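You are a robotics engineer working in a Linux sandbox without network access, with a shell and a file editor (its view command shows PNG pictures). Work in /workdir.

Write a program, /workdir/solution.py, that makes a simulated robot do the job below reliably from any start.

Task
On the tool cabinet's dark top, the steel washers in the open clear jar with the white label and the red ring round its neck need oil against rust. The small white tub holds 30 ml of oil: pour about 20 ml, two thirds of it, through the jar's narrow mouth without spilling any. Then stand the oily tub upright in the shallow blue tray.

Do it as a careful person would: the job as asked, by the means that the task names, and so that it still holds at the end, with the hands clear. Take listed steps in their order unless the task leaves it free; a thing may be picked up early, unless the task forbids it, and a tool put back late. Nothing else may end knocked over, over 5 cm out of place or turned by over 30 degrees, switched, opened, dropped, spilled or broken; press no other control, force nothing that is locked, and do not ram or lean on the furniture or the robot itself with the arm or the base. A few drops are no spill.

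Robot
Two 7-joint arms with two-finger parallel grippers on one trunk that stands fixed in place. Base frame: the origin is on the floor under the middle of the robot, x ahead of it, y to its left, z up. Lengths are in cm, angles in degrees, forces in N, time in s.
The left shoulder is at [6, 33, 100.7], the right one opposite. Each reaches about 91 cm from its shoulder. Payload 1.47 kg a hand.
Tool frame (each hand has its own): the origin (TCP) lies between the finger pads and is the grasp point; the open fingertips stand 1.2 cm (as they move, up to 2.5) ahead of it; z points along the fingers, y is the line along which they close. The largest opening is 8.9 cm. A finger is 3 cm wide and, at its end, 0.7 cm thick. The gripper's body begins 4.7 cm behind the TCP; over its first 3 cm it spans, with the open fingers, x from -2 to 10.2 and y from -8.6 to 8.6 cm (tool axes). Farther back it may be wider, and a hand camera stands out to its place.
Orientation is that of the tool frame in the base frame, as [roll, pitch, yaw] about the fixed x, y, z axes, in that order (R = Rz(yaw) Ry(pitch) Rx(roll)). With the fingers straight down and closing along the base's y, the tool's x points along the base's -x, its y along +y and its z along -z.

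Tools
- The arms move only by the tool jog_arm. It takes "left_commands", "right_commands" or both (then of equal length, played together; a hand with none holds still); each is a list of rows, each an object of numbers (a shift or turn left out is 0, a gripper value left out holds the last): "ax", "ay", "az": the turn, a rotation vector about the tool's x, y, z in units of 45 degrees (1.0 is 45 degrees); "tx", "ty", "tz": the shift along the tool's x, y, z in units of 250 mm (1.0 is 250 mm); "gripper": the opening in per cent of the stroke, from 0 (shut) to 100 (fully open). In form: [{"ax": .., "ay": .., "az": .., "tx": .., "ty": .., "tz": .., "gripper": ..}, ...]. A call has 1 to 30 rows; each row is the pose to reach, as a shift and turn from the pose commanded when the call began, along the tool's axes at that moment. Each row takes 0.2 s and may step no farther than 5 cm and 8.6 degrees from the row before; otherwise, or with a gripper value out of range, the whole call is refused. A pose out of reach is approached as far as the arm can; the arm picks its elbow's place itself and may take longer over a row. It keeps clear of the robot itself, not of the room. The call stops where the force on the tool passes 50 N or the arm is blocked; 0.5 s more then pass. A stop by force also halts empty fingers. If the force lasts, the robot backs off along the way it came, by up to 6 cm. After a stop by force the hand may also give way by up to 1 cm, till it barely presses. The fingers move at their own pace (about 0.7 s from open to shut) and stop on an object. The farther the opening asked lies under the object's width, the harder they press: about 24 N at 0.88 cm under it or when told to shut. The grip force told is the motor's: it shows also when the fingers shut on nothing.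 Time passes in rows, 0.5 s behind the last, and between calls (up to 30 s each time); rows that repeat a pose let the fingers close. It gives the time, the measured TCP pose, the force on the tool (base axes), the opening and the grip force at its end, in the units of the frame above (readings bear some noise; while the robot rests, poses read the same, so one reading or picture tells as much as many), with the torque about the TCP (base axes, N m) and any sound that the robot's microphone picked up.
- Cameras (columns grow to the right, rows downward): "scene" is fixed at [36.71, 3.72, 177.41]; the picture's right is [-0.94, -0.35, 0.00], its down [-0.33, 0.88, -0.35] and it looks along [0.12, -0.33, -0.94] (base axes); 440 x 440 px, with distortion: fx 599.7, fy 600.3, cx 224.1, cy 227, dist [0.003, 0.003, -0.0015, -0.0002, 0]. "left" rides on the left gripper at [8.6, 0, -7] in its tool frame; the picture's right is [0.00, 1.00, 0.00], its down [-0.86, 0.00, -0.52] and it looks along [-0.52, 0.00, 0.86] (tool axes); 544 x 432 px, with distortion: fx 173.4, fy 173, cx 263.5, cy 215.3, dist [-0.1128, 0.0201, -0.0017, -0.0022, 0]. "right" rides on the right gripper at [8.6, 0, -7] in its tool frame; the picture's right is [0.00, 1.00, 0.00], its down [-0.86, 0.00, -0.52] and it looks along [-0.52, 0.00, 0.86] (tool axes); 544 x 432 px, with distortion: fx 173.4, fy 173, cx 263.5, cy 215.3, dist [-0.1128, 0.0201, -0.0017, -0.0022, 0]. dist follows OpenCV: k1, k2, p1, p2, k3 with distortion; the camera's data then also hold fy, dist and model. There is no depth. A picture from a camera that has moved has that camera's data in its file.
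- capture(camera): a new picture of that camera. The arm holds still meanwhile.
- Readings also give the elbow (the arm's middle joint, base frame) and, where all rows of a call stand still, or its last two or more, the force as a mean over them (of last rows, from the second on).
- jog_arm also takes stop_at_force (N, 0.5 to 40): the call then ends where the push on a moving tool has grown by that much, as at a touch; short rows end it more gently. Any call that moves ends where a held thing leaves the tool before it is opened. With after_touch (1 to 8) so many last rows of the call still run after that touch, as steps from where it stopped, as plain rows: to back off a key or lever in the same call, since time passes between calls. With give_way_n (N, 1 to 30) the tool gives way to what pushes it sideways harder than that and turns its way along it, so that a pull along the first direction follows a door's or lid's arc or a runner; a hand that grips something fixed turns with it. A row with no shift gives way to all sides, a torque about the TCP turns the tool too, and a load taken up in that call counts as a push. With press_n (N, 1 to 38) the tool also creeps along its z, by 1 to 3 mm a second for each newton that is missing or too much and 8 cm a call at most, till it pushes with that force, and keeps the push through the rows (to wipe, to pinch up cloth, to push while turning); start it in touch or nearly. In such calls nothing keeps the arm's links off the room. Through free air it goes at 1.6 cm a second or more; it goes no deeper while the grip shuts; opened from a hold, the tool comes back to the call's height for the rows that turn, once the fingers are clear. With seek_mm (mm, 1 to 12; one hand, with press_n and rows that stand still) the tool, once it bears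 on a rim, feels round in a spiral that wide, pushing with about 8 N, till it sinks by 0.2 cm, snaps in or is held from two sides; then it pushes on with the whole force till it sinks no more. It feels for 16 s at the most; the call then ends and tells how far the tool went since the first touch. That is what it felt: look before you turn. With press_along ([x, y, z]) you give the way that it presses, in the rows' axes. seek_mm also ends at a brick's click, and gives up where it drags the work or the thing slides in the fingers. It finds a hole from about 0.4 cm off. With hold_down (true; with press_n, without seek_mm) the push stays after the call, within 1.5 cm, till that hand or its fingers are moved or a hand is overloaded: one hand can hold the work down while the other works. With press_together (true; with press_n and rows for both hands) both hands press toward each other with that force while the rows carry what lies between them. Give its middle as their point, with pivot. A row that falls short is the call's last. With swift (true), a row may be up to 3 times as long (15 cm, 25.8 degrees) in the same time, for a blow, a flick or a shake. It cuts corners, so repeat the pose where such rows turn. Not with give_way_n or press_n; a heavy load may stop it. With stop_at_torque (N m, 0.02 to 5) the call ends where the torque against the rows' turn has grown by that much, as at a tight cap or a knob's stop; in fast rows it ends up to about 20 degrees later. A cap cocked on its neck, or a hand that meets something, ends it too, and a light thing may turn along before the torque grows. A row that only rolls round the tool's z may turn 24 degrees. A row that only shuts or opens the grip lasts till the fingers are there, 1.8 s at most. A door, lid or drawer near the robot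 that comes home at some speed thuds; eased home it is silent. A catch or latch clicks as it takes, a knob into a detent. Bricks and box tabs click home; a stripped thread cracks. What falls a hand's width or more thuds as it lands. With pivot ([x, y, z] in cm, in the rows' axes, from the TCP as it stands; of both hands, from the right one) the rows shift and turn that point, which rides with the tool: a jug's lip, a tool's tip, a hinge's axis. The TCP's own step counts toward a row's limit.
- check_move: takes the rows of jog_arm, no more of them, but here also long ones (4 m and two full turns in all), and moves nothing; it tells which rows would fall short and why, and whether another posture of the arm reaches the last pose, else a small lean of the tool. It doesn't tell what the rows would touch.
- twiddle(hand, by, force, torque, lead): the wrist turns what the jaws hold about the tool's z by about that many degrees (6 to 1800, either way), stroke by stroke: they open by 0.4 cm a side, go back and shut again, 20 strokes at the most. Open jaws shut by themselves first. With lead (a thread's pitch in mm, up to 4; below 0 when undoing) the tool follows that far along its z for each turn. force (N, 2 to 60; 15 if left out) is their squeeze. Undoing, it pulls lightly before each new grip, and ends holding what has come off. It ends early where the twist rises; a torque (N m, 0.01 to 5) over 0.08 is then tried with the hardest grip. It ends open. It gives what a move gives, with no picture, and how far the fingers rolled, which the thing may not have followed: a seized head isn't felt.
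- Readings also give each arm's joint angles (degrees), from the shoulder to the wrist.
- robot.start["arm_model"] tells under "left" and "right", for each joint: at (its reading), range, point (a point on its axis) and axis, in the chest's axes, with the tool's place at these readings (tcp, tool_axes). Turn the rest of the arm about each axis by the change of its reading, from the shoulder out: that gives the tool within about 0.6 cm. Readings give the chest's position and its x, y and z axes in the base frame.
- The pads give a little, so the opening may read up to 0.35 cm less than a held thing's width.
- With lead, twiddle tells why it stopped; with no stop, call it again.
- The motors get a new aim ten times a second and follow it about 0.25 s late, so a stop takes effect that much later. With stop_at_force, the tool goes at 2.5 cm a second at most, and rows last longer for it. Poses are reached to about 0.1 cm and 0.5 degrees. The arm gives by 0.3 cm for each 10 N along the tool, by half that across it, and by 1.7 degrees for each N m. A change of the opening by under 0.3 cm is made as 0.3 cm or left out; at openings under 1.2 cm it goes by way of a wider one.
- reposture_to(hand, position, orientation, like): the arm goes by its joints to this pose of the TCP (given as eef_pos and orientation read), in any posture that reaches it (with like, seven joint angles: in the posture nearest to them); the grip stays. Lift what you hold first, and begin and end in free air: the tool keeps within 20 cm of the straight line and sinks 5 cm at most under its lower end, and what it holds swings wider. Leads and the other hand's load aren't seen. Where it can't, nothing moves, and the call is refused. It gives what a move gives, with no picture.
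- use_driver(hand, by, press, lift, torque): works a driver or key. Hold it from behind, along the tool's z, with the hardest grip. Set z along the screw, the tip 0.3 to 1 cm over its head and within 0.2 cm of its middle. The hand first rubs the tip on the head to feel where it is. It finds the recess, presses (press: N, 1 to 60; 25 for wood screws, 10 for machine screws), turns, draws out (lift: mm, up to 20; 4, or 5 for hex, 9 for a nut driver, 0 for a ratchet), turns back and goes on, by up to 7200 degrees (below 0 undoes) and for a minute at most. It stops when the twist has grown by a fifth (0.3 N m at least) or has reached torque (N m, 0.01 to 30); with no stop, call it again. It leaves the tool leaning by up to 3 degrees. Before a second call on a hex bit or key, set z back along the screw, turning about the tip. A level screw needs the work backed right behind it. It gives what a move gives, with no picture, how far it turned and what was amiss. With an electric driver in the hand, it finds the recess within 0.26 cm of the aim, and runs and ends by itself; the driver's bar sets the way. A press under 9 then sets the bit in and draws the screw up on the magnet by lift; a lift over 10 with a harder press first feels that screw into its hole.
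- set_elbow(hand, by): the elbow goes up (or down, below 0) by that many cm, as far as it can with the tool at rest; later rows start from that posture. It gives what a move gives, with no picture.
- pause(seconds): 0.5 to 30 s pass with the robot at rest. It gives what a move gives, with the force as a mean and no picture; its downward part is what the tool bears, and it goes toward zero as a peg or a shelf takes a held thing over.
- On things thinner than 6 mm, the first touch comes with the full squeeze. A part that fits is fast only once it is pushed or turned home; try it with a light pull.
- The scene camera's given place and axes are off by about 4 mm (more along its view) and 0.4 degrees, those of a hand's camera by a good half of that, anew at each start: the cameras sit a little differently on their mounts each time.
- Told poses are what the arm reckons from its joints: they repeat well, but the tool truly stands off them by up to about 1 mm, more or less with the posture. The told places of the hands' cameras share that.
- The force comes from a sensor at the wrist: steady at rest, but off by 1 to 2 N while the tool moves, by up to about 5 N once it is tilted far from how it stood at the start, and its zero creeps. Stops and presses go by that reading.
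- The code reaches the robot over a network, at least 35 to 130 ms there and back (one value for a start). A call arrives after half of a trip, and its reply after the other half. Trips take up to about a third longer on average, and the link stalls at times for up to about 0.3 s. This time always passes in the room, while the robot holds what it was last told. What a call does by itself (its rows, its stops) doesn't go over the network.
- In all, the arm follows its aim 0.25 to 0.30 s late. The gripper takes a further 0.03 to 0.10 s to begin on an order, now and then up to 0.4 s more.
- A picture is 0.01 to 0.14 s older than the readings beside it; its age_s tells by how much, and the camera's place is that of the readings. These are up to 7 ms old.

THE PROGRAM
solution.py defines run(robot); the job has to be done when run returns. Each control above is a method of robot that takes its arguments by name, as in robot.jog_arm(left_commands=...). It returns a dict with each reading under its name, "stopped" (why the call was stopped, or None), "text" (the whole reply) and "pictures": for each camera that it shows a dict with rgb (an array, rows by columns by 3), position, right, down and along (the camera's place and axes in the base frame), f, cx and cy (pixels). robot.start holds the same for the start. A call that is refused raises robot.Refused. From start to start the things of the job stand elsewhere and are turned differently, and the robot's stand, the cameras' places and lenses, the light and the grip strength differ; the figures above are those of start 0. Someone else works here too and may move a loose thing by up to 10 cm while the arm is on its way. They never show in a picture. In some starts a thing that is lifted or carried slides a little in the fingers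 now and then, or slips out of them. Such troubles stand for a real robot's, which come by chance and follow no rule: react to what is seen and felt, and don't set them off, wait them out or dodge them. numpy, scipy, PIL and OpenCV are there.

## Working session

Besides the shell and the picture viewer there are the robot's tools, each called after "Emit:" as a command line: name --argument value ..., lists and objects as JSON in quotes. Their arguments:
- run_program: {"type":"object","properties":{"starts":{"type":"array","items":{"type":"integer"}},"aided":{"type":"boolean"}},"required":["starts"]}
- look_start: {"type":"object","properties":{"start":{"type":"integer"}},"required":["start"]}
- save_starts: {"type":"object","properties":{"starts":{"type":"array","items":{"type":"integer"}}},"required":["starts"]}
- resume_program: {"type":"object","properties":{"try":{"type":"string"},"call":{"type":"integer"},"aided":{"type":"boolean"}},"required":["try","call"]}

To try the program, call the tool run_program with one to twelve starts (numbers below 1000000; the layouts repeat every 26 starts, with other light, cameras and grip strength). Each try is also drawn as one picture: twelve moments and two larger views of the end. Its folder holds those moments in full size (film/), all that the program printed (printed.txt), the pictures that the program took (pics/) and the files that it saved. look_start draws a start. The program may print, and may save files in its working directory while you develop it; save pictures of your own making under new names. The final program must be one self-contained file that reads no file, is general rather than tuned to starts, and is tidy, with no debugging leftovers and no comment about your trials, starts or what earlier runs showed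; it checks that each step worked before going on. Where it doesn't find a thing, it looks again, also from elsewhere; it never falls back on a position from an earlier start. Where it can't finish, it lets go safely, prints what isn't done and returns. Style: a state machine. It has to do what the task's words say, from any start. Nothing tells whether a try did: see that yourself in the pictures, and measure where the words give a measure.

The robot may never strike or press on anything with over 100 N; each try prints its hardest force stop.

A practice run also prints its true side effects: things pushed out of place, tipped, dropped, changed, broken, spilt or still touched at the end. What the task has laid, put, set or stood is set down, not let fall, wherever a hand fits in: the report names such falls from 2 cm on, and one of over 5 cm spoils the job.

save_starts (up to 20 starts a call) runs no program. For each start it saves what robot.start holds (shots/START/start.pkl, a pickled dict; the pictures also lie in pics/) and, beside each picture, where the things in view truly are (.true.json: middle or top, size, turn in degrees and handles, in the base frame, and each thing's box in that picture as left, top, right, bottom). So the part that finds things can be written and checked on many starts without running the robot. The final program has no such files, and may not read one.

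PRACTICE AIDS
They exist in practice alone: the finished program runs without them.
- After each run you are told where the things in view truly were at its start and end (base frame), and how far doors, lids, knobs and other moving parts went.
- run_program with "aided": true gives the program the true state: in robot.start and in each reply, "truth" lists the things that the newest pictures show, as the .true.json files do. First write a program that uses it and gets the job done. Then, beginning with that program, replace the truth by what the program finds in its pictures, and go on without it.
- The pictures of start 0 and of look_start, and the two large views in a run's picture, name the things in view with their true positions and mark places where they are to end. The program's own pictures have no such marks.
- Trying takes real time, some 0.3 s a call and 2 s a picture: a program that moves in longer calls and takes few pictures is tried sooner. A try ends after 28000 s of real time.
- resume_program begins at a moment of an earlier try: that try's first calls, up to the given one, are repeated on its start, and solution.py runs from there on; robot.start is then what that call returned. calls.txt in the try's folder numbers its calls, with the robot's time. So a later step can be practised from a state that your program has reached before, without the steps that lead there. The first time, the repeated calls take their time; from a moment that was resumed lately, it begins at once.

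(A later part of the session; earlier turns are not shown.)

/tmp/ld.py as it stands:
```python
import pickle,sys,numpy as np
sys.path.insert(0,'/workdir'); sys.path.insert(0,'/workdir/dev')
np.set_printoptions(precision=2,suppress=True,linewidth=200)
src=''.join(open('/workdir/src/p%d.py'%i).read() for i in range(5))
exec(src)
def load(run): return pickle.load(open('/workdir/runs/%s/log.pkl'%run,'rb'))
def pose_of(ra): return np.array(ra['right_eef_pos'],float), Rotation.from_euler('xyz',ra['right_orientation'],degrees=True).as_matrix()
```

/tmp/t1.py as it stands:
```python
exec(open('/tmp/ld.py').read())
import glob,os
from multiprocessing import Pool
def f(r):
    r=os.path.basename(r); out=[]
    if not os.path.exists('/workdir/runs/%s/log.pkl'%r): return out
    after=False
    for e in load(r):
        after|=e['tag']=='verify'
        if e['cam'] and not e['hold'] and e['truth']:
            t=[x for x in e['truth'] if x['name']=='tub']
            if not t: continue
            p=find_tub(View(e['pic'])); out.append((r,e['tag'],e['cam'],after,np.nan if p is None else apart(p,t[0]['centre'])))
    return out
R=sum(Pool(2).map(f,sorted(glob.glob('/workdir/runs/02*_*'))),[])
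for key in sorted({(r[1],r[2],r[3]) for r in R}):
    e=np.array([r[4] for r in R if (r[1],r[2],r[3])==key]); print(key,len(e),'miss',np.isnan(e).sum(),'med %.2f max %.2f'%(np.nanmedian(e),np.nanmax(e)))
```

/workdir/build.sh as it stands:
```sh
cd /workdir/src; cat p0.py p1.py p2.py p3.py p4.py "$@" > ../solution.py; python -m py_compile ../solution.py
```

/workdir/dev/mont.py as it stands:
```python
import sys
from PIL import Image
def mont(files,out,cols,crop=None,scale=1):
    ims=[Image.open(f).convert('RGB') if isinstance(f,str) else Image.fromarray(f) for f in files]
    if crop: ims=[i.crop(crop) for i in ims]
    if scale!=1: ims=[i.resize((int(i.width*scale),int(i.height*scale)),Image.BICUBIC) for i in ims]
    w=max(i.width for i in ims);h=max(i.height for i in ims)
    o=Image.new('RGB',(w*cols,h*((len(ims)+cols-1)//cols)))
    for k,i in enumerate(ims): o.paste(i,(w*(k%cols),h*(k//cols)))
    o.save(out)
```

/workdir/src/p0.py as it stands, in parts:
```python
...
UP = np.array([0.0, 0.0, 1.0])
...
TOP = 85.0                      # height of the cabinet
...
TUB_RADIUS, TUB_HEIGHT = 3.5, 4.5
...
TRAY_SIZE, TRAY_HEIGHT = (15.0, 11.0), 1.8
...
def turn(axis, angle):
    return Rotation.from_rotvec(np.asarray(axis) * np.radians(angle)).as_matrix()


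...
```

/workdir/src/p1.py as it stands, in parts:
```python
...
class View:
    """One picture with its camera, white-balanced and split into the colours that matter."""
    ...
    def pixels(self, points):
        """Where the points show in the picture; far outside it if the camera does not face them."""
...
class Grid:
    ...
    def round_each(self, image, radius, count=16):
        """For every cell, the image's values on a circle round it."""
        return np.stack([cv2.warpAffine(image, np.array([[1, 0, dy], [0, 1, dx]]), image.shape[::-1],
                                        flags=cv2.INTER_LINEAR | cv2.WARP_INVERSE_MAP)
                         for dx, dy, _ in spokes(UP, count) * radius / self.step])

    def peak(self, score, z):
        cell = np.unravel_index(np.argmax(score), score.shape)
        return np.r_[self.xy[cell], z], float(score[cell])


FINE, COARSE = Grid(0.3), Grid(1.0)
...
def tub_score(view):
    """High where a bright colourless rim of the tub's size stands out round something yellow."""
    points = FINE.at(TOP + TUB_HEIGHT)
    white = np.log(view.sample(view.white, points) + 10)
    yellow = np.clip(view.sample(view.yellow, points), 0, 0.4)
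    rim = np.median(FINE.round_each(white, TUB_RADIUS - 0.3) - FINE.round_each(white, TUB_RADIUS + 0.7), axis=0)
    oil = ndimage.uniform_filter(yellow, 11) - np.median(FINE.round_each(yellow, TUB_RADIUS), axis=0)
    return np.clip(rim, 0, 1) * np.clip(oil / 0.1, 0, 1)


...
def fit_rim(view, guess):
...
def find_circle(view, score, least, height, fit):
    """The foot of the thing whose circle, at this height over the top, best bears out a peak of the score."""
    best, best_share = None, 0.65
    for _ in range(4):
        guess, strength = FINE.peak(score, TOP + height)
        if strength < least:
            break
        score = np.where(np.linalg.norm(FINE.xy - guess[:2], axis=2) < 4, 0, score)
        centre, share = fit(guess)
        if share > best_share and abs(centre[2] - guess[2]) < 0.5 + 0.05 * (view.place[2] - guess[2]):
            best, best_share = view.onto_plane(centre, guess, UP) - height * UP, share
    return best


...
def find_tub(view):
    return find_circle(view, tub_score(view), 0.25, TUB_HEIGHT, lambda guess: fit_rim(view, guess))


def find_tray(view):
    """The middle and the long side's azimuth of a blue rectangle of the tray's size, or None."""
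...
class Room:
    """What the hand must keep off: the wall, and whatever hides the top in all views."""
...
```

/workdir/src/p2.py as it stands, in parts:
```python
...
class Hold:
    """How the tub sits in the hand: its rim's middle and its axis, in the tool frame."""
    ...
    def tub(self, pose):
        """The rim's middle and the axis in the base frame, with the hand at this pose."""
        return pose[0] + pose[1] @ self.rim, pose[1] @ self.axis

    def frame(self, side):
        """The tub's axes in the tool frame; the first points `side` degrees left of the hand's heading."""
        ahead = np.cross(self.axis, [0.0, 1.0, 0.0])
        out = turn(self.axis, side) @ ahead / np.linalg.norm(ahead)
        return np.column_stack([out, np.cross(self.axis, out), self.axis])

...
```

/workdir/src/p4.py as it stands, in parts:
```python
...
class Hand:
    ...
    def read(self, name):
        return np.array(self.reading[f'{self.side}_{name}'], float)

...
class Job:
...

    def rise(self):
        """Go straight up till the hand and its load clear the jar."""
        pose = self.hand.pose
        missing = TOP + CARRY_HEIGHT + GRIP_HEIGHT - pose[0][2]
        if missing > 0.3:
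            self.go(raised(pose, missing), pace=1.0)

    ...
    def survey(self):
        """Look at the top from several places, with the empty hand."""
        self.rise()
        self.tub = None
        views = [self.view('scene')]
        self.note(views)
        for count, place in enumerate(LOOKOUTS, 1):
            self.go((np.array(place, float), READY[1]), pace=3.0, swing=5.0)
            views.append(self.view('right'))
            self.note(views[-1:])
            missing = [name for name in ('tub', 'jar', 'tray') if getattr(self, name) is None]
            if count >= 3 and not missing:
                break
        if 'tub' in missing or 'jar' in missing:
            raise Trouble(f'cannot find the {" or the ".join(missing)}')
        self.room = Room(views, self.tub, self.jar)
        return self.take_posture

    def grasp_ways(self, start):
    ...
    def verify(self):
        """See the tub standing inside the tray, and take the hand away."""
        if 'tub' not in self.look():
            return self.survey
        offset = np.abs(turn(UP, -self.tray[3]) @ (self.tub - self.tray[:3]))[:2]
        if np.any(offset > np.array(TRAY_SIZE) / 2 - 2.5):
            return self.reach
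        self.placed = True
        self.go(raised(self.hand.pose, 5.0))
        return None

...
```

Emit:
run_program --starts '[23,9,17,4,5,20]' --aided true

```text
start 23: the program ran to its end; ended at 91 s after 54 calls; force stops 0; side effects: none; picture: runs/023_start23/film.png
truly, at the start (base frame, cm): tub middle [59.5, -33.4, 87.2], turned 128.0 degrees; washer jar middle [61.2, -20.8, 89.6], turned 81.0 degrees; parts tray middle [73.2, -13.7, 85.9], turned 85.0 degrees; spray bottle trigger middle [77.0, -30.5, 107.5], turned to -0.0 degrees (shut 0.0, open 20.0); washer middle [60.1, -21.2, 85.5], turned 81.0 degrees
truly, at the end (base frame, cm): tub middle [73.3, -13.3, 87.6], turned 131.0 degrees; washer jar middle [61.2, -20.8, 89.6], turned 81.0 degrees; parts tray middle [73.2, -13.7, 85.9], turned 85.0 degrees; spray bottle trigger middle [77.0, -30.5, 107.5], turned to -0.0 degrees (shut 0.0, open 20.0); spray bottle middle [78.2, -34.0, 98.5], turned -70.0 degrees; sponge middle [85.2, -22.0, 86.6]; bench power supply plug middle [97.5, -7.0, 103.0], turned -90.0 degrees; jar lid middle [66.0, 2.0, 85.7], turned -90.0 degrees; supply amps knob middle [78.8, 8.9, 91.0], turned to -45.0 degrees (shut -45.0, open 45.0); bench power supply cord middle [94.8, -4.0, 89.4]; top tool cabinet drawer middle [63.8, -10.0, 75.3], slid to 0.0 (shut 0.0, open 37.5); bench power supply middle [86.9, 12.0, 92.3], turned -90.0 degrees; supply volts knob middle [78.8, 15.1, 91.0], turned to -45.0 degrees (shut -45.0, open 45.0); supply power switch middle [79.7, 16.8, 87.5], turned to -14.0 degrees (shut -14.0, open 14.0); second tool cabinet drawer middle [63.8, -10.0, 64.4], slid to 0.0 (shut 0.0, open 37.5)
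truly, parts that move: spray bottle trigger turns from 0 (shut) to 20 (open) degrees: -0 at the start, -0 to -0 on the way, -0 at the end; top tool cabinet drawer slides from 0 (shut) to 375 (open) mm: 0 at the start, 0 to 0 on the way, 0 at the end; supply amps knob turns from -45 (shut) to 45 (open) degrees: -45 at the start, -45 to -45 on the way, -45 at the end; supply volts knob turns from -45 (shut) to 45 (open) degrees: -45 at the start, -45 to -45 on the way, -45 at the end; supply power switch turns from -14 (shut) to 14 (open) degrees: -14 at the start, -14 to -14 on the way, -14 at the end; second tool cabinet drawer slides from 0 (shut) to 375 (open) mm: 0 at the start, 0 to 0 on the way, 0 at the end; third tool cabinet drawer slides from 0 (shut) to 375 (open) mm: 0 at the start, 0 to 0 on the way, 0 at the end
Done: about 18 ml of 29 ml are poured into the jar.
Done: the tub stands in the tray.
survey reach grasp lift search carry aim check_pour [61.7 deg: 28.7>10.5] search set_down verify

start 9: the program ran to its end; ended at 97 s after 57 calls; force stops 0; side effects: none; picture: runs/023_start9/film.png
truly, at the start (base frame, cm): tub middle [66.9, -37.8, 87.2], turned -24.0 degrees; washer jar middle [66.7, -27.8, 89.6], turned 108.0 degrees; parts tray middle [65.4, -12.8, 85.9], turned -112.0 degrees; jar lid middle [66.0, 2.0, 85.7], turned -90.0 degrees
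truly, at the end (base frame, cm): tub middle [65.4, -12.0, 87.6], turned -56.0 degrees; washer jar middle [66.7, -27.8, 89.6], turned 108.0 degrees; parts tray middle [65.4, -12.8, 85.9], turned -112.0 degrees; spray bottle trigger middle [80.8, -25.3, 107.5], turned to -0.0 degrees (shut 0.0, open 20.0); jar lid middle [66.0, 2.0, 85.7], turned -90.0 degrees; spray bottle middle [82.0, -28.8, 98.5], turned -70.0 degrees; supply amps knob middle [78.8, 8.9, 91.0], turned to -45.0 degrees (shut -45.0, open 45.0); sponge middle [89.0, -16.7, 86.6]; top tool cabinet drawer middle [63.8, -10.0, 75.3], slid to 0.0 (shut 0.0, open 37.5); bench power supply plug middle [97.5, -7.0, 103.0], turned -90.0 degrees; supply volts knob middle [78.8, 15.1, 91.0], turned to -45.0 degrees (shut -45.0, open 45.0); bench power supply cord middle [94.8, -4.0, 89.4]; bench power supply middle [86.9, 12.0, 92.3], turned -90.0 degrees; supply power switch middle [79.7, 16.8, 87.5], turned to -14.0 degrees (shut -14.0, open 14.0); second tool cabinet drawer middle [63.8, -10.0, 64.4], slid to 0.0 (shut 0.0, open 37.5)
truly, parts that move: spray bottle trigger turns from 0 (shut) to 20 (open) degrees: -0 at the start, -0 to -0 on the way, -0 at the end; top tool cabinet drawer slides from 0 (shut) to 375 (open) mm: 0 at the start, 0 to 0 on the way, 0 at the end; supply amps knob turns from -45 (shut) to 45 (open) degrees: -45 at the start, -45 to -45 on the way, -45 at the end; supply volts knob turns from -45 (shut) to 45 (open) degrees: -45 at the start, -45 to -45 on the way, -45 at the end; supply power switch turns from -14 (shut) to 14 (open) degrees: -14 at the start, -14 to -14 on the way, -14 at the end; second tool cabinet drawer slides from 0 (shut) to 375 (open) mm: 0 at the start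, 0 to 0 on the way, 0 at the end; third tool cabinet drawer slides from 0 (shut) to 375 (open) mm: 0 at the start, 0 to 0 on the way, 0 at the end
Done: about 19 ml of 30 ml are poured into the jar.
Done: the tub stands in the tray.
survey reach grasp lift search carry aim check_pour [61.0 deg: 29.9>11.0] search set_down verify

start 17: the program ran to its end; ended at 136 s after 78 calls; force stops 0; side effects: none; picture: runs/023_start17/film.png
truly, at the start (base frame, cm): tub middle [57.9, -43.1, 87.2], turned 132.0 degrees; washer jar middle [52.6, -5.7, 89.6], turned -13.0 degrees; parts tray middle [77.3, -11.3, 85.9], turned -78.0 degrees; washer middle [52.3, -4.6, 85.5], turned -13.0 degrees; washer middle [51.8, -6.5, 85.5], turned -13.0 degrees; spray bottle trigger middle [72.2, -35.5, 107.5], turned to -0.0 degrees (shut 0.0, open 20.0); jar lid middle [61.0, -3.0, 85.7], turned -90.0 degrees; spray bottle middle [73.4, -39.0, 98.5], turned -70.0 degrees; supply amps knob middle [73.8, 3.9, 91.0], turned to -45.0 degrees (shut -45.0, open 45.0); supply volts knob middle [73.8, 10.1, 91.0], turned to -45.0 degrees (shut -45.0, open 45.0)
truly, at the end (base frame, cm): tub middle [77.7, -11.1, 87.6], turned -175.0 degrees; washer jar middle [52.6, -5.7, 89.6], turned -13.0 degrees; parts tray middle [77.3, -11.3, 85.9], turned -78.0 degrees; spray bottle trigger middle [72.2, -35.5, 107.5], turned to -0.0 degrees (shut 0.0, open 20.0); spray bottle middle [73.4, -39.0, 98.5], turned -70.0 degrees; sponge middle [80.4, -27.0, 86.6]; jar lid middle [61.0, -3.0, 85.7], turned -90.0 degrees; top tool cabinet drawer middle [58.8, -15.0, 75.3], slid to 0.0 (shut 0.0, open 37.5)
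truly, parts that move: spray bottle trigger turns from 0 (shut) to 20 (open) degrees: -0 at the start, -0 to -0 on the way, -0 at the end; supply amps knob turns from -45 (shut) to 45 (open) degrees: -45 at the start, -45 to -45 on the way, -45 at the end; supply volts knob turns from -45 (shut) to 45 (open) degrees: -45 at the start, -45 to -45 on the way, -45 at the end; top tool cabinet drawer slides from 0 (shut) to 375 (open) mm: 0 at the start, 0 to 0 on the way, 0 at the end; supply power switch turns from -14 (shut) to 14 (open) degrees: -14 at the start, -14 to -14 on the way, -14 at the end; second tool cabinet drawer slides from 0 (shut) to 375 (open) mm: 0 at the start, 0 to 0 on the way, 0 at the end; third tool cabinet drawer slides from 0 (shut) to 375 (open) mm: 0 at the start, 0 to 0 on the way, 0 at the end
Giving up: there is no safe way to the tub.
Done: about 20 ml of 32 ml are poured into the jar.
Not done: the tub is not standing in the tray.
survey reach grasp lift search carry aim check_pour [60.5 deg: 31.7>13.9] aim check_pour [63.9 deg: 31.7>11.6] search set_down verify survey

start 4: the program ran to its end; ended at 96 s after 54 calls; force stops 0; side effects: none; picture: runs/023_start4/film.png
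truly, at the start (base frame, cm): tub middle [67.5, -35.5, 87.2], turned 93.0 degrees; washer jar middle [61.0, -7.5, 89.6], turned 101.0 degrees; parts tray middle [74.2, -14.5, 85.9], turned -5.0 degrees; washer middle [60.1, -8.3, 85.5], turned 101.0 degrees; washer middle [60.8, -6.4, 85.5], turned 101.0 degrees; washer middle [62.1, -7.9, 85.5], turned 101.0 degrees
truly, at the end (base frame, cm): tub middle [74.2, -14.6, 87.6], turned 170.0 degrees; washer jar middle [61.0, -7.5, 89.6], turned 101.0 degrees; parts tray middle [74.2, -14.5, 85.9], turned -5.0 degrees; spray bottle middle [80.8, -34.0, 98.5], turned -70.0 degrees; sponge middle [87.8, -22.0, 86.6]; jar lid middle [71.0, 2.0, 85.7], turned -90.0 degrees; bench power supply plug middle [102.5, -7.0, 103.0], turned -90.0 degrees; supply amps knob middle [83.8, 8.9, 91.0], turned to -45.0 degrees (shut -45.0, open 45.0); top tool cabinet drawer middle [68.8, -10.0, 75.3], slid to 0.0 (shut 0.0, open 37.5); bench power supply cord middle [99.8, -4.0, 89.4]; supply volts knob middle [83.8, 15.1, 91.0], turned to -45.0 degrees (shut -45.0, open 45.0); bench power supply middle [91.9, 12.0, 92.3], turned -90.0 degrees; supply power switch middle [84.7, 16.8, 87.5], turned to -14.0 degrees (shut -14.0, open 14.0); second tool cabinet drawer middle [68.8, -10.0, 64.4], slid to 0.0 (shut 0.0, open 37.5)
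truly, parts that move: spray bottle trigger turns from 0 (shut) to 20 (open) degrees: -0 at the start, -0 to -0 on the way, -0 at the end; top tool cabinet drawer slides from 0 (shut) to 375 (open) mm: 0 at the start, 0 to 0 on the way, 0 at the end; supply amps knob turns from -45 (shut) to 45 (open) degrees: -45 at the start, -45 to -45 on the way, -45 at the end; supply volts knob turns from -45 (shut) to 45 (open) degrees: -45 at the start, -45 to -45 on the way, -45 at the end; second tool cabinet drawer slides from 0 (shut) to 375 (open) mm: 0 at the start, 0 to 0 on the way, 0 at the end; third tool cabinet drawer slides from 0 (shut) to 375 (open) mm: 0 at the start, 0 to 0 on the way, 0 at the end; supply power switch turns from -14 (shut) to 14 (open) degrees: -14 at the start, -14 to -14 on the way, -14 at the end
Done: about 20 ml of 31 ml are poured into the jar.
Done: the tub stands in the tray.
survey reach grasp lift search carry aim check_pour [60.9 deg: 30.7>11.1] search set_down verify

start 5: the program ran to its end; ended at 119 s after 64 calls; force stops 0; side effects: none; picture: runs/023_start5/film.png
truly, at the start (base frame, cm): tub middle [64.0, -36.0, 87.2], turned 18.0 degrees; washer jar middle [60.3, -20.4, 89.6], turned 16.0 degrees; parts tray middle [77.6, -25.3, 85.9], turned 1.0 degrees; washer middle [59.5, -19.6, 85.5], turned 16.0 degrees; washer middle [60.0, -21.5, 85.5], turned 16.0 degrees; jar lid middle [71.0, -3.0, 85.7], turned -90.0 degrees
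truly, at the end (base frame, cm): tub middle [77.4, -25.2, 87.6], turned 33.0 degrees; washer jar middle [60.3, -20.4, 89.6], turned 16.0 degrees; parts tray middle [77.6, -25.4, 85.9], turned 1.0 degrees; spray bottle trigger middle [81.9, -35.5, 107.5], turned to -0.0 degrees (shut 0.0, open 20.0); spray bottle middle [83.1, -39.0, 98.5], turned -70.0 degrees; sponge middle [90.1, -27.0, 86.6]; bench power supply plug middle [102.5, -12.0, 103.0], turned -90.0 degrees; jar lid middle [71.0, -3.0, 85.7], turned -90.0 degrees; bench power supply cord middle [99.8, -9.0, 89.4]; supply amps knob middle [83.8, 3.9, 91.0], turned to -45.0 degrees (shut -45.0, open 45.0); top tool cabinet drawer middle [68.8, -15.0, 75.3], slid to 0.0 (shut 0.0, open 37.5); bench power supply middle [91.9, 7.0, 92.3], turned -90.0 degrees; supply volts knob middle [83.8, 10.1, 91.0], turned to -45.0 degrees (shut -45.0, open 45.0); supply power switch middle [84.7, 11.8, 87.5], turned to -14.0 degrees (shut -14.0, open 14.0); second tool cabinet drawer middle [68.8, -15.0, 64.4], slid to 0.0 (shut 0.0, open 37.5)
truly, parts that move: spray bottle trigger turns from 0 (shut) to 20 (open) degrees: -0 at the start, -0 to -0 on the way, -0 at the end; top tool cabinet drawer slides from 0 (shut) to 375 (open) mm: 0 at the start, 0 to 0 on the way, 0 at the end; supply amps knob turns from -45 (shut) to 45 (open) degrees: -45 at the start, -45 to -45 on the way, -45 at the end; supply volts knob turns from -45 (shut) to 45 (open) degrees: -45 at the start, -45 to -45 on the way, -45 at the end; supply power switch turns from -14 (shut) to 14 (open) degrees: -14 at the start, -14 to -14 on the way, -14 at the end; second tool cabinet drawer slides from 0 (shut) to 375 (open) mm: 0 at the start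, 0 to 0 on the way, 0 at the end; third tool cabinet drawer slides from 0 (shut) to 375 (open) mm: 0 at the start, 0 to 0 on the way, 0 at the end
Done: about 20 ml of 30 ml are poured into the jar.
Done: the tub stands in the tray.
survey reach grasp lift search carry aim check_pour [61.0 deg: 30.5>12.7] aim check_pour [63.7 deg: 30.5>10.2] search set_down verify

start 20: the program ran to its end; ended at 93 s after 54 calls; force stops 0; side effects: none; picture: runs/023_start20/film.png
truly, at the start (base frame, cm): tub middle [61.1, -39.7, 87.2], turned -47.0 degrees; washer jar middle [57.1, -19.8, 89.6], turned -112.0 degrees; parts tray middle [69.1, -21.0, 85.9], turned -90.0 degrees; spray bottle trigger middle [73.9, -35.5, 107.5], turned to -0.0 degrees (shut 0.0, open 20.0); washer middle [56.4, -18.9, 85.5], turned -112.0 degrees; washer middle [56.7, -20.9, 85.5], turned -112.0 degrees; washer middle [58.2, -19.6, 85.5], turned -112.0 degrees; jar lid middle [66.0, -3.0, 85.7], turned -90.0 degrees
truly, at the end (base frame, cm): tub middle [69.7, -21.1, 87.6], turned -50.0 degrees; washer jar middle [57.1, -19.8, 89.6], turned -112.0 degrees; parts tray middle [69.1, -21.0, 85.9], turned -90.0 degrees; spray bottle trigger middle [73.9, -35.5, 107.5], turned to -0.0 degrees (shut 0.0, open 20.0); spray bottle middle [75.1, -39.0, 98.5], turned -70.0 degrees; sponge middle [82.1, -27.0, 86.6]; jar lid middle [66.0, -3.0, 85.7], turned -90.0 degrees; bench power supply plug middle [97.5, -12.0, 103.0], turned -90.0 degrees; supply amps knob middle [78.8, 3.9, 91.0], turned to -45.0 degrees (shut -45.0, open 45.0); top tool cabinet drawer middle [63.8, -15.0, 75.3], slid to 0.0 (shut 0.0, open 37.5); bench power supply cord middle [94.8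, -9.0, 89.4]; supply volts knob middle [78.8, 10.1, 91.0], turned to -45.0 degrees (shut -45.0, open 45.0); bench power supply middle [86.9, 7.0, 92.3], turned -90.0 degrees; supply power switch middle [79.7, 11.8, 87.5], turned to -14.0 degrees (shut -14.0, open 14.0); second tool cabinet drawer middle [63.8, -15.0, 64.4], slid to 0.0 (shut 0.0, open 37.5)
truly, parts that move: spray bottle trigger turns from 0 (shut) to 20 (open) degrees: -0 at the start, -0 to -0 on the way, -0 at the end; top tool cabinet drawer slides from 0 (shut) to 375 (open) mm: 0 at the start, 0 to 0 on the way, 0 at the end; supply amps knob turns from -45 (shut) to 45 (open) degrees: -45 at the start, -45 to -45 on the way, -45 at the end; supply volts knob turns from -45 (shut) to 45 (open) degrees: -45 at the start, -45 to -45 on the way, -45 at the end; supply power switch turns from -14 (shut) to 14 (open) degrees: -14 at the start, -14 to -14 on the way, -14 at the end; second tool cabinet drawer slides from 0 (shut) to 375 (open) mm: 0 at the start, 0 to 0 on the way, 0 at the end; third tool cabinet drawer slides from 0 (shut) to 375 (open) mm: 0 at the start, 0 to 0 on the way, 0 at the end
Done: about 19 ml of 30 ml are poured into the jar.
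Done: the tub stands in the tray.
survey reach grasp lift search carry aim check_pour [61.0 deg: 29.8>10.3] search set_down verify
```

```bash
cd /workdir; cat > /tmp/s1.py <<'E'
exec(open('/tmp/ld.py').read())
import glob,os
for r in sorted(glob.glob('/workdir/runs/%s_*'%sys.argv[1])):
    r=os.path.basename(r); print(r); last=None
    for e in load(r):
        if e['cam']=='right' and e['hold'] and e['truth']:
            t=[x for x in e['truth'] if x['name']=='tub']
            if not t: continue
            p=pose_of(e['ra']); rim,ax=Hold().tub(p); F=p[1]@Hold().frame(0)
            d=F.T@(np.array(t[0]['centre'])-(rim-2.25*ax)); tl=np.degrees(np.arccos(min(1,ax[2])))
            est=Hold().frame(0).T@(e['hold'][0]-Hold().rim); ea=np.degrees(Hold().frame(0).T@e['hold'][1])[:2]
            if last is None or np.linalg.norm(d-last)>.2 or e['tag']=='check_pour': print('   %-10s'%e['tag'],d,'tilt %d nominal %.1f gap %.2f'%(t[0]['tilt'],tl,e['ra']['right_finger_gap']),'prior',est,ea); last=d
E
python /tmp/s1.py 023
cat > /tmp/v3.py <<'E'
exec(open('/tmp/ld.py').read())
from mont import mont
ims=[]
r=sys.argv[1]; after=False
for e in load(r):
    after|=e['tag']=='verify'
    if e['cam'] and after:
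        v=View(e['pic']); t=[x for x in e['truth'] if x['name']=='tub']
        if not t: print(r,e['cam'],'not in view'); continue
        c=np.array(t[0]['centre']); sc=tub_score(v); g,s=FINE.peak(sc,TOP+TUB_HEIGHT)
        near=np.linalg.norm(FINE.xy-c[:2],axis=2)<1.0
        cen,share=fit_rim(v,np.r_[c[:2],TOP+TUB_HEIGHT])
        f=find_tub(v)
        print(r,e['tag'],e['cam'],'score at tub %.2f best %.2f'%(sc[near].max(),s),g[:2]-c[:2],'share %.2f dz %.2f'%(share,cen[2]-TOP-TUB_HEIGHT),None if f is None else f[:2]-c[:2],'tray',find_tray(v))
        if e['cam']=='right': p=v.pixels(c).astype(int); ims.append(e['pic']['rgb'][max(0,p[1]-70):p[1]+70,p[0]-70:p[0]+70])
mont(ims,'/tmp/m.png',4,scale=2.5)
E
python /tmp/v3.py 023_start17
```

```text
023_start17
   lift       [ 0.27 -0.01 -0.02] tilt 0 nominal 0.4 gap 6.69 prior [0. 0. 0.] [0. 0.]
   carry      [ 0.02 -0.28 -0.18] tilt 6 nominal 0.1 gap 6.59 prior [ 0.25 -0.35  0.01] [0. 0.]
   check_pour [ 0.08 -0.36 -0.1 ] tilt 29 nominal 37.0 gap 6.48 prior [ 0.07 -0.4  -0.04] [-3.05  8.73]
   check_pour [ 0.05 -0.41 -0.18] tilt 30 nominal 37.2 gap 6.48 prior [ 0.06 -0.38 -0.07] [-3.05  8.73]
023_start20
   lift       [ 0.31 -0.11 -0.08] tilt 1 nominal 0.1 gap 6.71 prior [0. 0. 0.] [0. 0.]
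   aim        [ 0.12  0.05 -0.07] tilt 31 nominal 32.9 gap 6.61 prior [-0.    0.01 -0.46] [0. 0.]
   check_pour [ 0.21  0.01 -0.09] tilt 33 nominal 34.9 gap 6.61 prior [-0.08 -0.07 -0.47] [-2.02 -0.71]
023_start23
   lift       [-0.26  0.29 -0.07] tilt 8 nominal 0.0 gap 6.56 prior [0. 0. 0.] [0. 0.]
   check_pour [-0.22  0.36  0.12] tilt 32 nominal 34.7 gap 6.52 prior [-0.1   0.15 -0.37] [-1.69 -2.47]
023_start4
   lift       [-0.12 -0.19 -0.6 ] tilt 1 nominal 0.2 gap 6.95 prior [0. 0. 0.] [0. 0.]
   aim        [-0.38 -0.06 -0.68] tilt 31 nominal 32.7 gap 6.93 prior [-0.    0.14 -0.87] [0. 0.]
   check_pour [-0.35 -0.   -0.73] tilt 31 nominal 32.8 gap 6.93 prior [ 0.    0.19 -0.94] [0.13 0.05]
   set_down   [-0.43 -0.21 -0.6 ] tilt 3 nominal 0.4 gap 6.89 prior [-0.02  0.17 -0.98] [0.13 0.05]
023_start5
   lift       [-0.08 -0.05 -0.02] tilt 0 nominal 0.4 gap 6.95 prior [0. 0. 0.] [0. 0.]
   check_pour [-0.12  0.04 -0.09] tilt 31 nominal 33.2 gap 6.92 prior [ 0.01 -0.09 -0.09] [0.04 0.45]
   check_pour [-0.1   0.01 -0.08] tilt 31 nominal 33.0 gap 6.92 prior [ 0.03 -0.1  -0.08] [0.04 0.45]
   set_down   [-0.22 -0.15 -0.13] tilt 3 nominal 0.5 gap 6.88 prior [ 0.05 -0.07 -0.09] [0.04 0.45]
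023_start9
   lift       [-0.34  0.04  0.12] tilt 4 nominal 0.2 gap 6.59 prior [0. 0. 0.] [0. 0.]
   aim        [-0.22  0.25  0.08] tilt 32 nominal 33.2 gap 6.59 prior [-0.03  0.08 -0.14] [0. 0.]
   check_pour [-0.24  0.18  0.14] tilt 32 nominal 33.4 gap 6.59 prior [ 0.    0.03 -0.22] [-0.24 -2.33]
   search     [-0.32  0.37  0.38] tilt 8 nominal 2.3 gap 6.47 prior [ 0.01  0.03 -0.15] [-0.24 -2.33]
023_start17 verify right score at tub 0.59 best 0.62 [0.2 1.9] share 1.00 dz 0.44 None tray [ 77.31 -11.47  85.   102.38]
023_start17 verify scene score at tub 0.40 best 0.40 [-0.1  0.7] share 0.43 dz 1.97 None tray None
023_start17 survey scene score at tub 0.41 best 0.41 [-0.1  0.7] share 0.43 dz 2.13 None tray None
023_start17 survey right score at tub 0.89 best 0.89 [ 0.2 -0.2] share 0.95 dz 1.15 [0.25 0.13] tray [ 77.31 -11.21  85.   102.53]
023_start17 survey right score at tub 1.00 best 1.00 [ 0.2 -0.2] share 0.82 dz 1.28 [ 0.37 -0.05] tray [ 77.51 -11.35  85.   102.53]
023_start17 survey right score at tub 0.70 best 0.70 [-0.1  0.1] share 0.93 dz 1.04 [0.09 0.24] tray [ 77.16 -11.05  85.   102.53]
```

View /tmp/m.png

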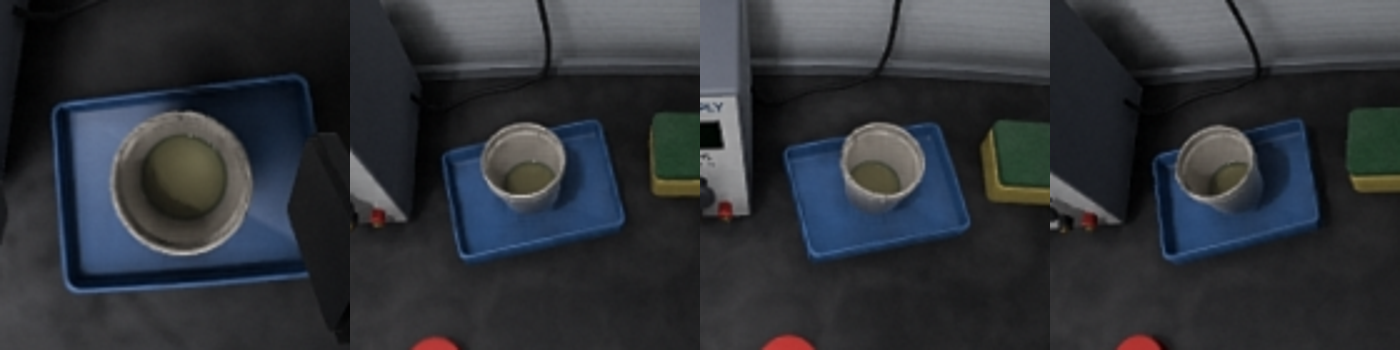

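```bash
cd /workdir; python - <<'E'
s=open('/workdir/src/p1.py').read()
s=s.replace("""    rim = np.median(FINE.round_each(white, TUB_RADIUS - 0.3) - FINE.round_each(white, TUB_RADIUS + 0.7), axis=0)
""","""    contrast = FINE.round_each(white, TUB_RADIUS - 0.3) - FINE.round_each(white, TUB_RADIUS + 0.7)
    rim = np.percentile(contrast, (25, 50), axis=0).mean(0)
""")
s=s.replace("    for _ in range(4):\n        guess, strength","    for _ in range(6):\n        guess, strength").replace("guess[:2], axis=2) < 4, 0, score)","guess[:2], axis=2) < 1.5, 0, score)")
s=s.replace("tub_score(view), 0.25,","tub_score(view), 0.18,")
open('/workdir/src/p1.py','w').write(s)
s=open('/workdir/src/p4.py').read()
s=s.replace("""        self.room = Room(views, self.tub, self.jar)
        return self.take_posture
""","""        self.placed = self.poured and self.tub_in_tray()
        if self.placed:
            return None
        self.room = Room(views, self.tub, self.jar)
        return self.take_posture
""")
s=s.replace("""        offset = np.abs(turn(UP, -self.tray[3]) @ (self.tub - self.tray[:3]))[:2]
        if np.any(offset > np.array(TRAY_SIZE) / 2 - 2.5):
            return self.reach
""","""        if not self.tub_in_tray():
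            return self.reach
""")
s=s.replace("""    def rise(self):""","""    def tub_in_tray(self):
        offset = np.abs(turn(UP, -self.tray[3]) @ (self.tub - self.tray[:3]))[:2]
        return bool(np.all(offset < np.array(TRAY_SIZE) / 2 - 2.5))

    def rise(self):""")
s=s.replace("self.placed = self.poured and self.tub_in_tray()","self.placed = self.poured and 'tray' not in missing and self.tub_in_tray()")
open('/workdir/src/p4.py','w').write(s)
E
OMP_NUM_THREADS=1 python /tmp/t1.py 2>/dev/null; cat /tmp/b4.py | head -30
```

```text
('grasp', 'right', False) 72 miss 0 med 0.22 max 0.41
('grasp', 'right', True) 4 miss 0 med 0.21 max 0.25
('grasp', 'scene', False) 36 miss 25 med 0.57 max 0.84
('grasp', 'scene', True) 2 miss 2 med nan max nan
('reach', 'right', False) 36 miss 0 med 0.26 max 0.42
('reach', 'right', True) 8 miss 0 med 0.22 max 0.25
('reach', 'scene', False) 36 miss 19 med 0.59 max 1.19
('reach', 'scene', True) 8 miss 8 med nan max nan
('survey', 'right', False) 108 miss 9 med 0.39 max 1.00
('survey', 'right', True) 27 miss 1 med 0.38 max 0.62
('survey', 'scene', False) 36 miss 2 med 0.62 max 1.24
('survey', 'scene', True) 9 miss 9 med nan max nan
('verify', 'right', True) 16 miss 0 med 0.22 max 0.44
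('verify', 'scene', True) 16 miss 11 med 0.38 max 0.41
exec(open('/tmp/ld.py').read())
for r in sys.argv[1:]:
  for e in load(r):
    if e['cam']=='right' and e['hold']:
        t=[x for x in e['truth'] if x['name']=='tub'][0]; p,R=pose_of(e['ra']); rim,ax=Hold(*e['hold']).tub((p,R))
        print(r,e['tag'],'gap',e['ra']['right_finger_gap'],'tilt',t['tilt'],round(np.degrees(np.arccos(ax[2])),1),'hold',e['hold'][0],e['hold'][1],'true',R.T@(np.array(t['centre'])+2.25*ax-p),e['way'] and e['way']['side'])
```

```bash
cd /workdir; sh build.sh dev_tail.py
```

```text
(no output)
```

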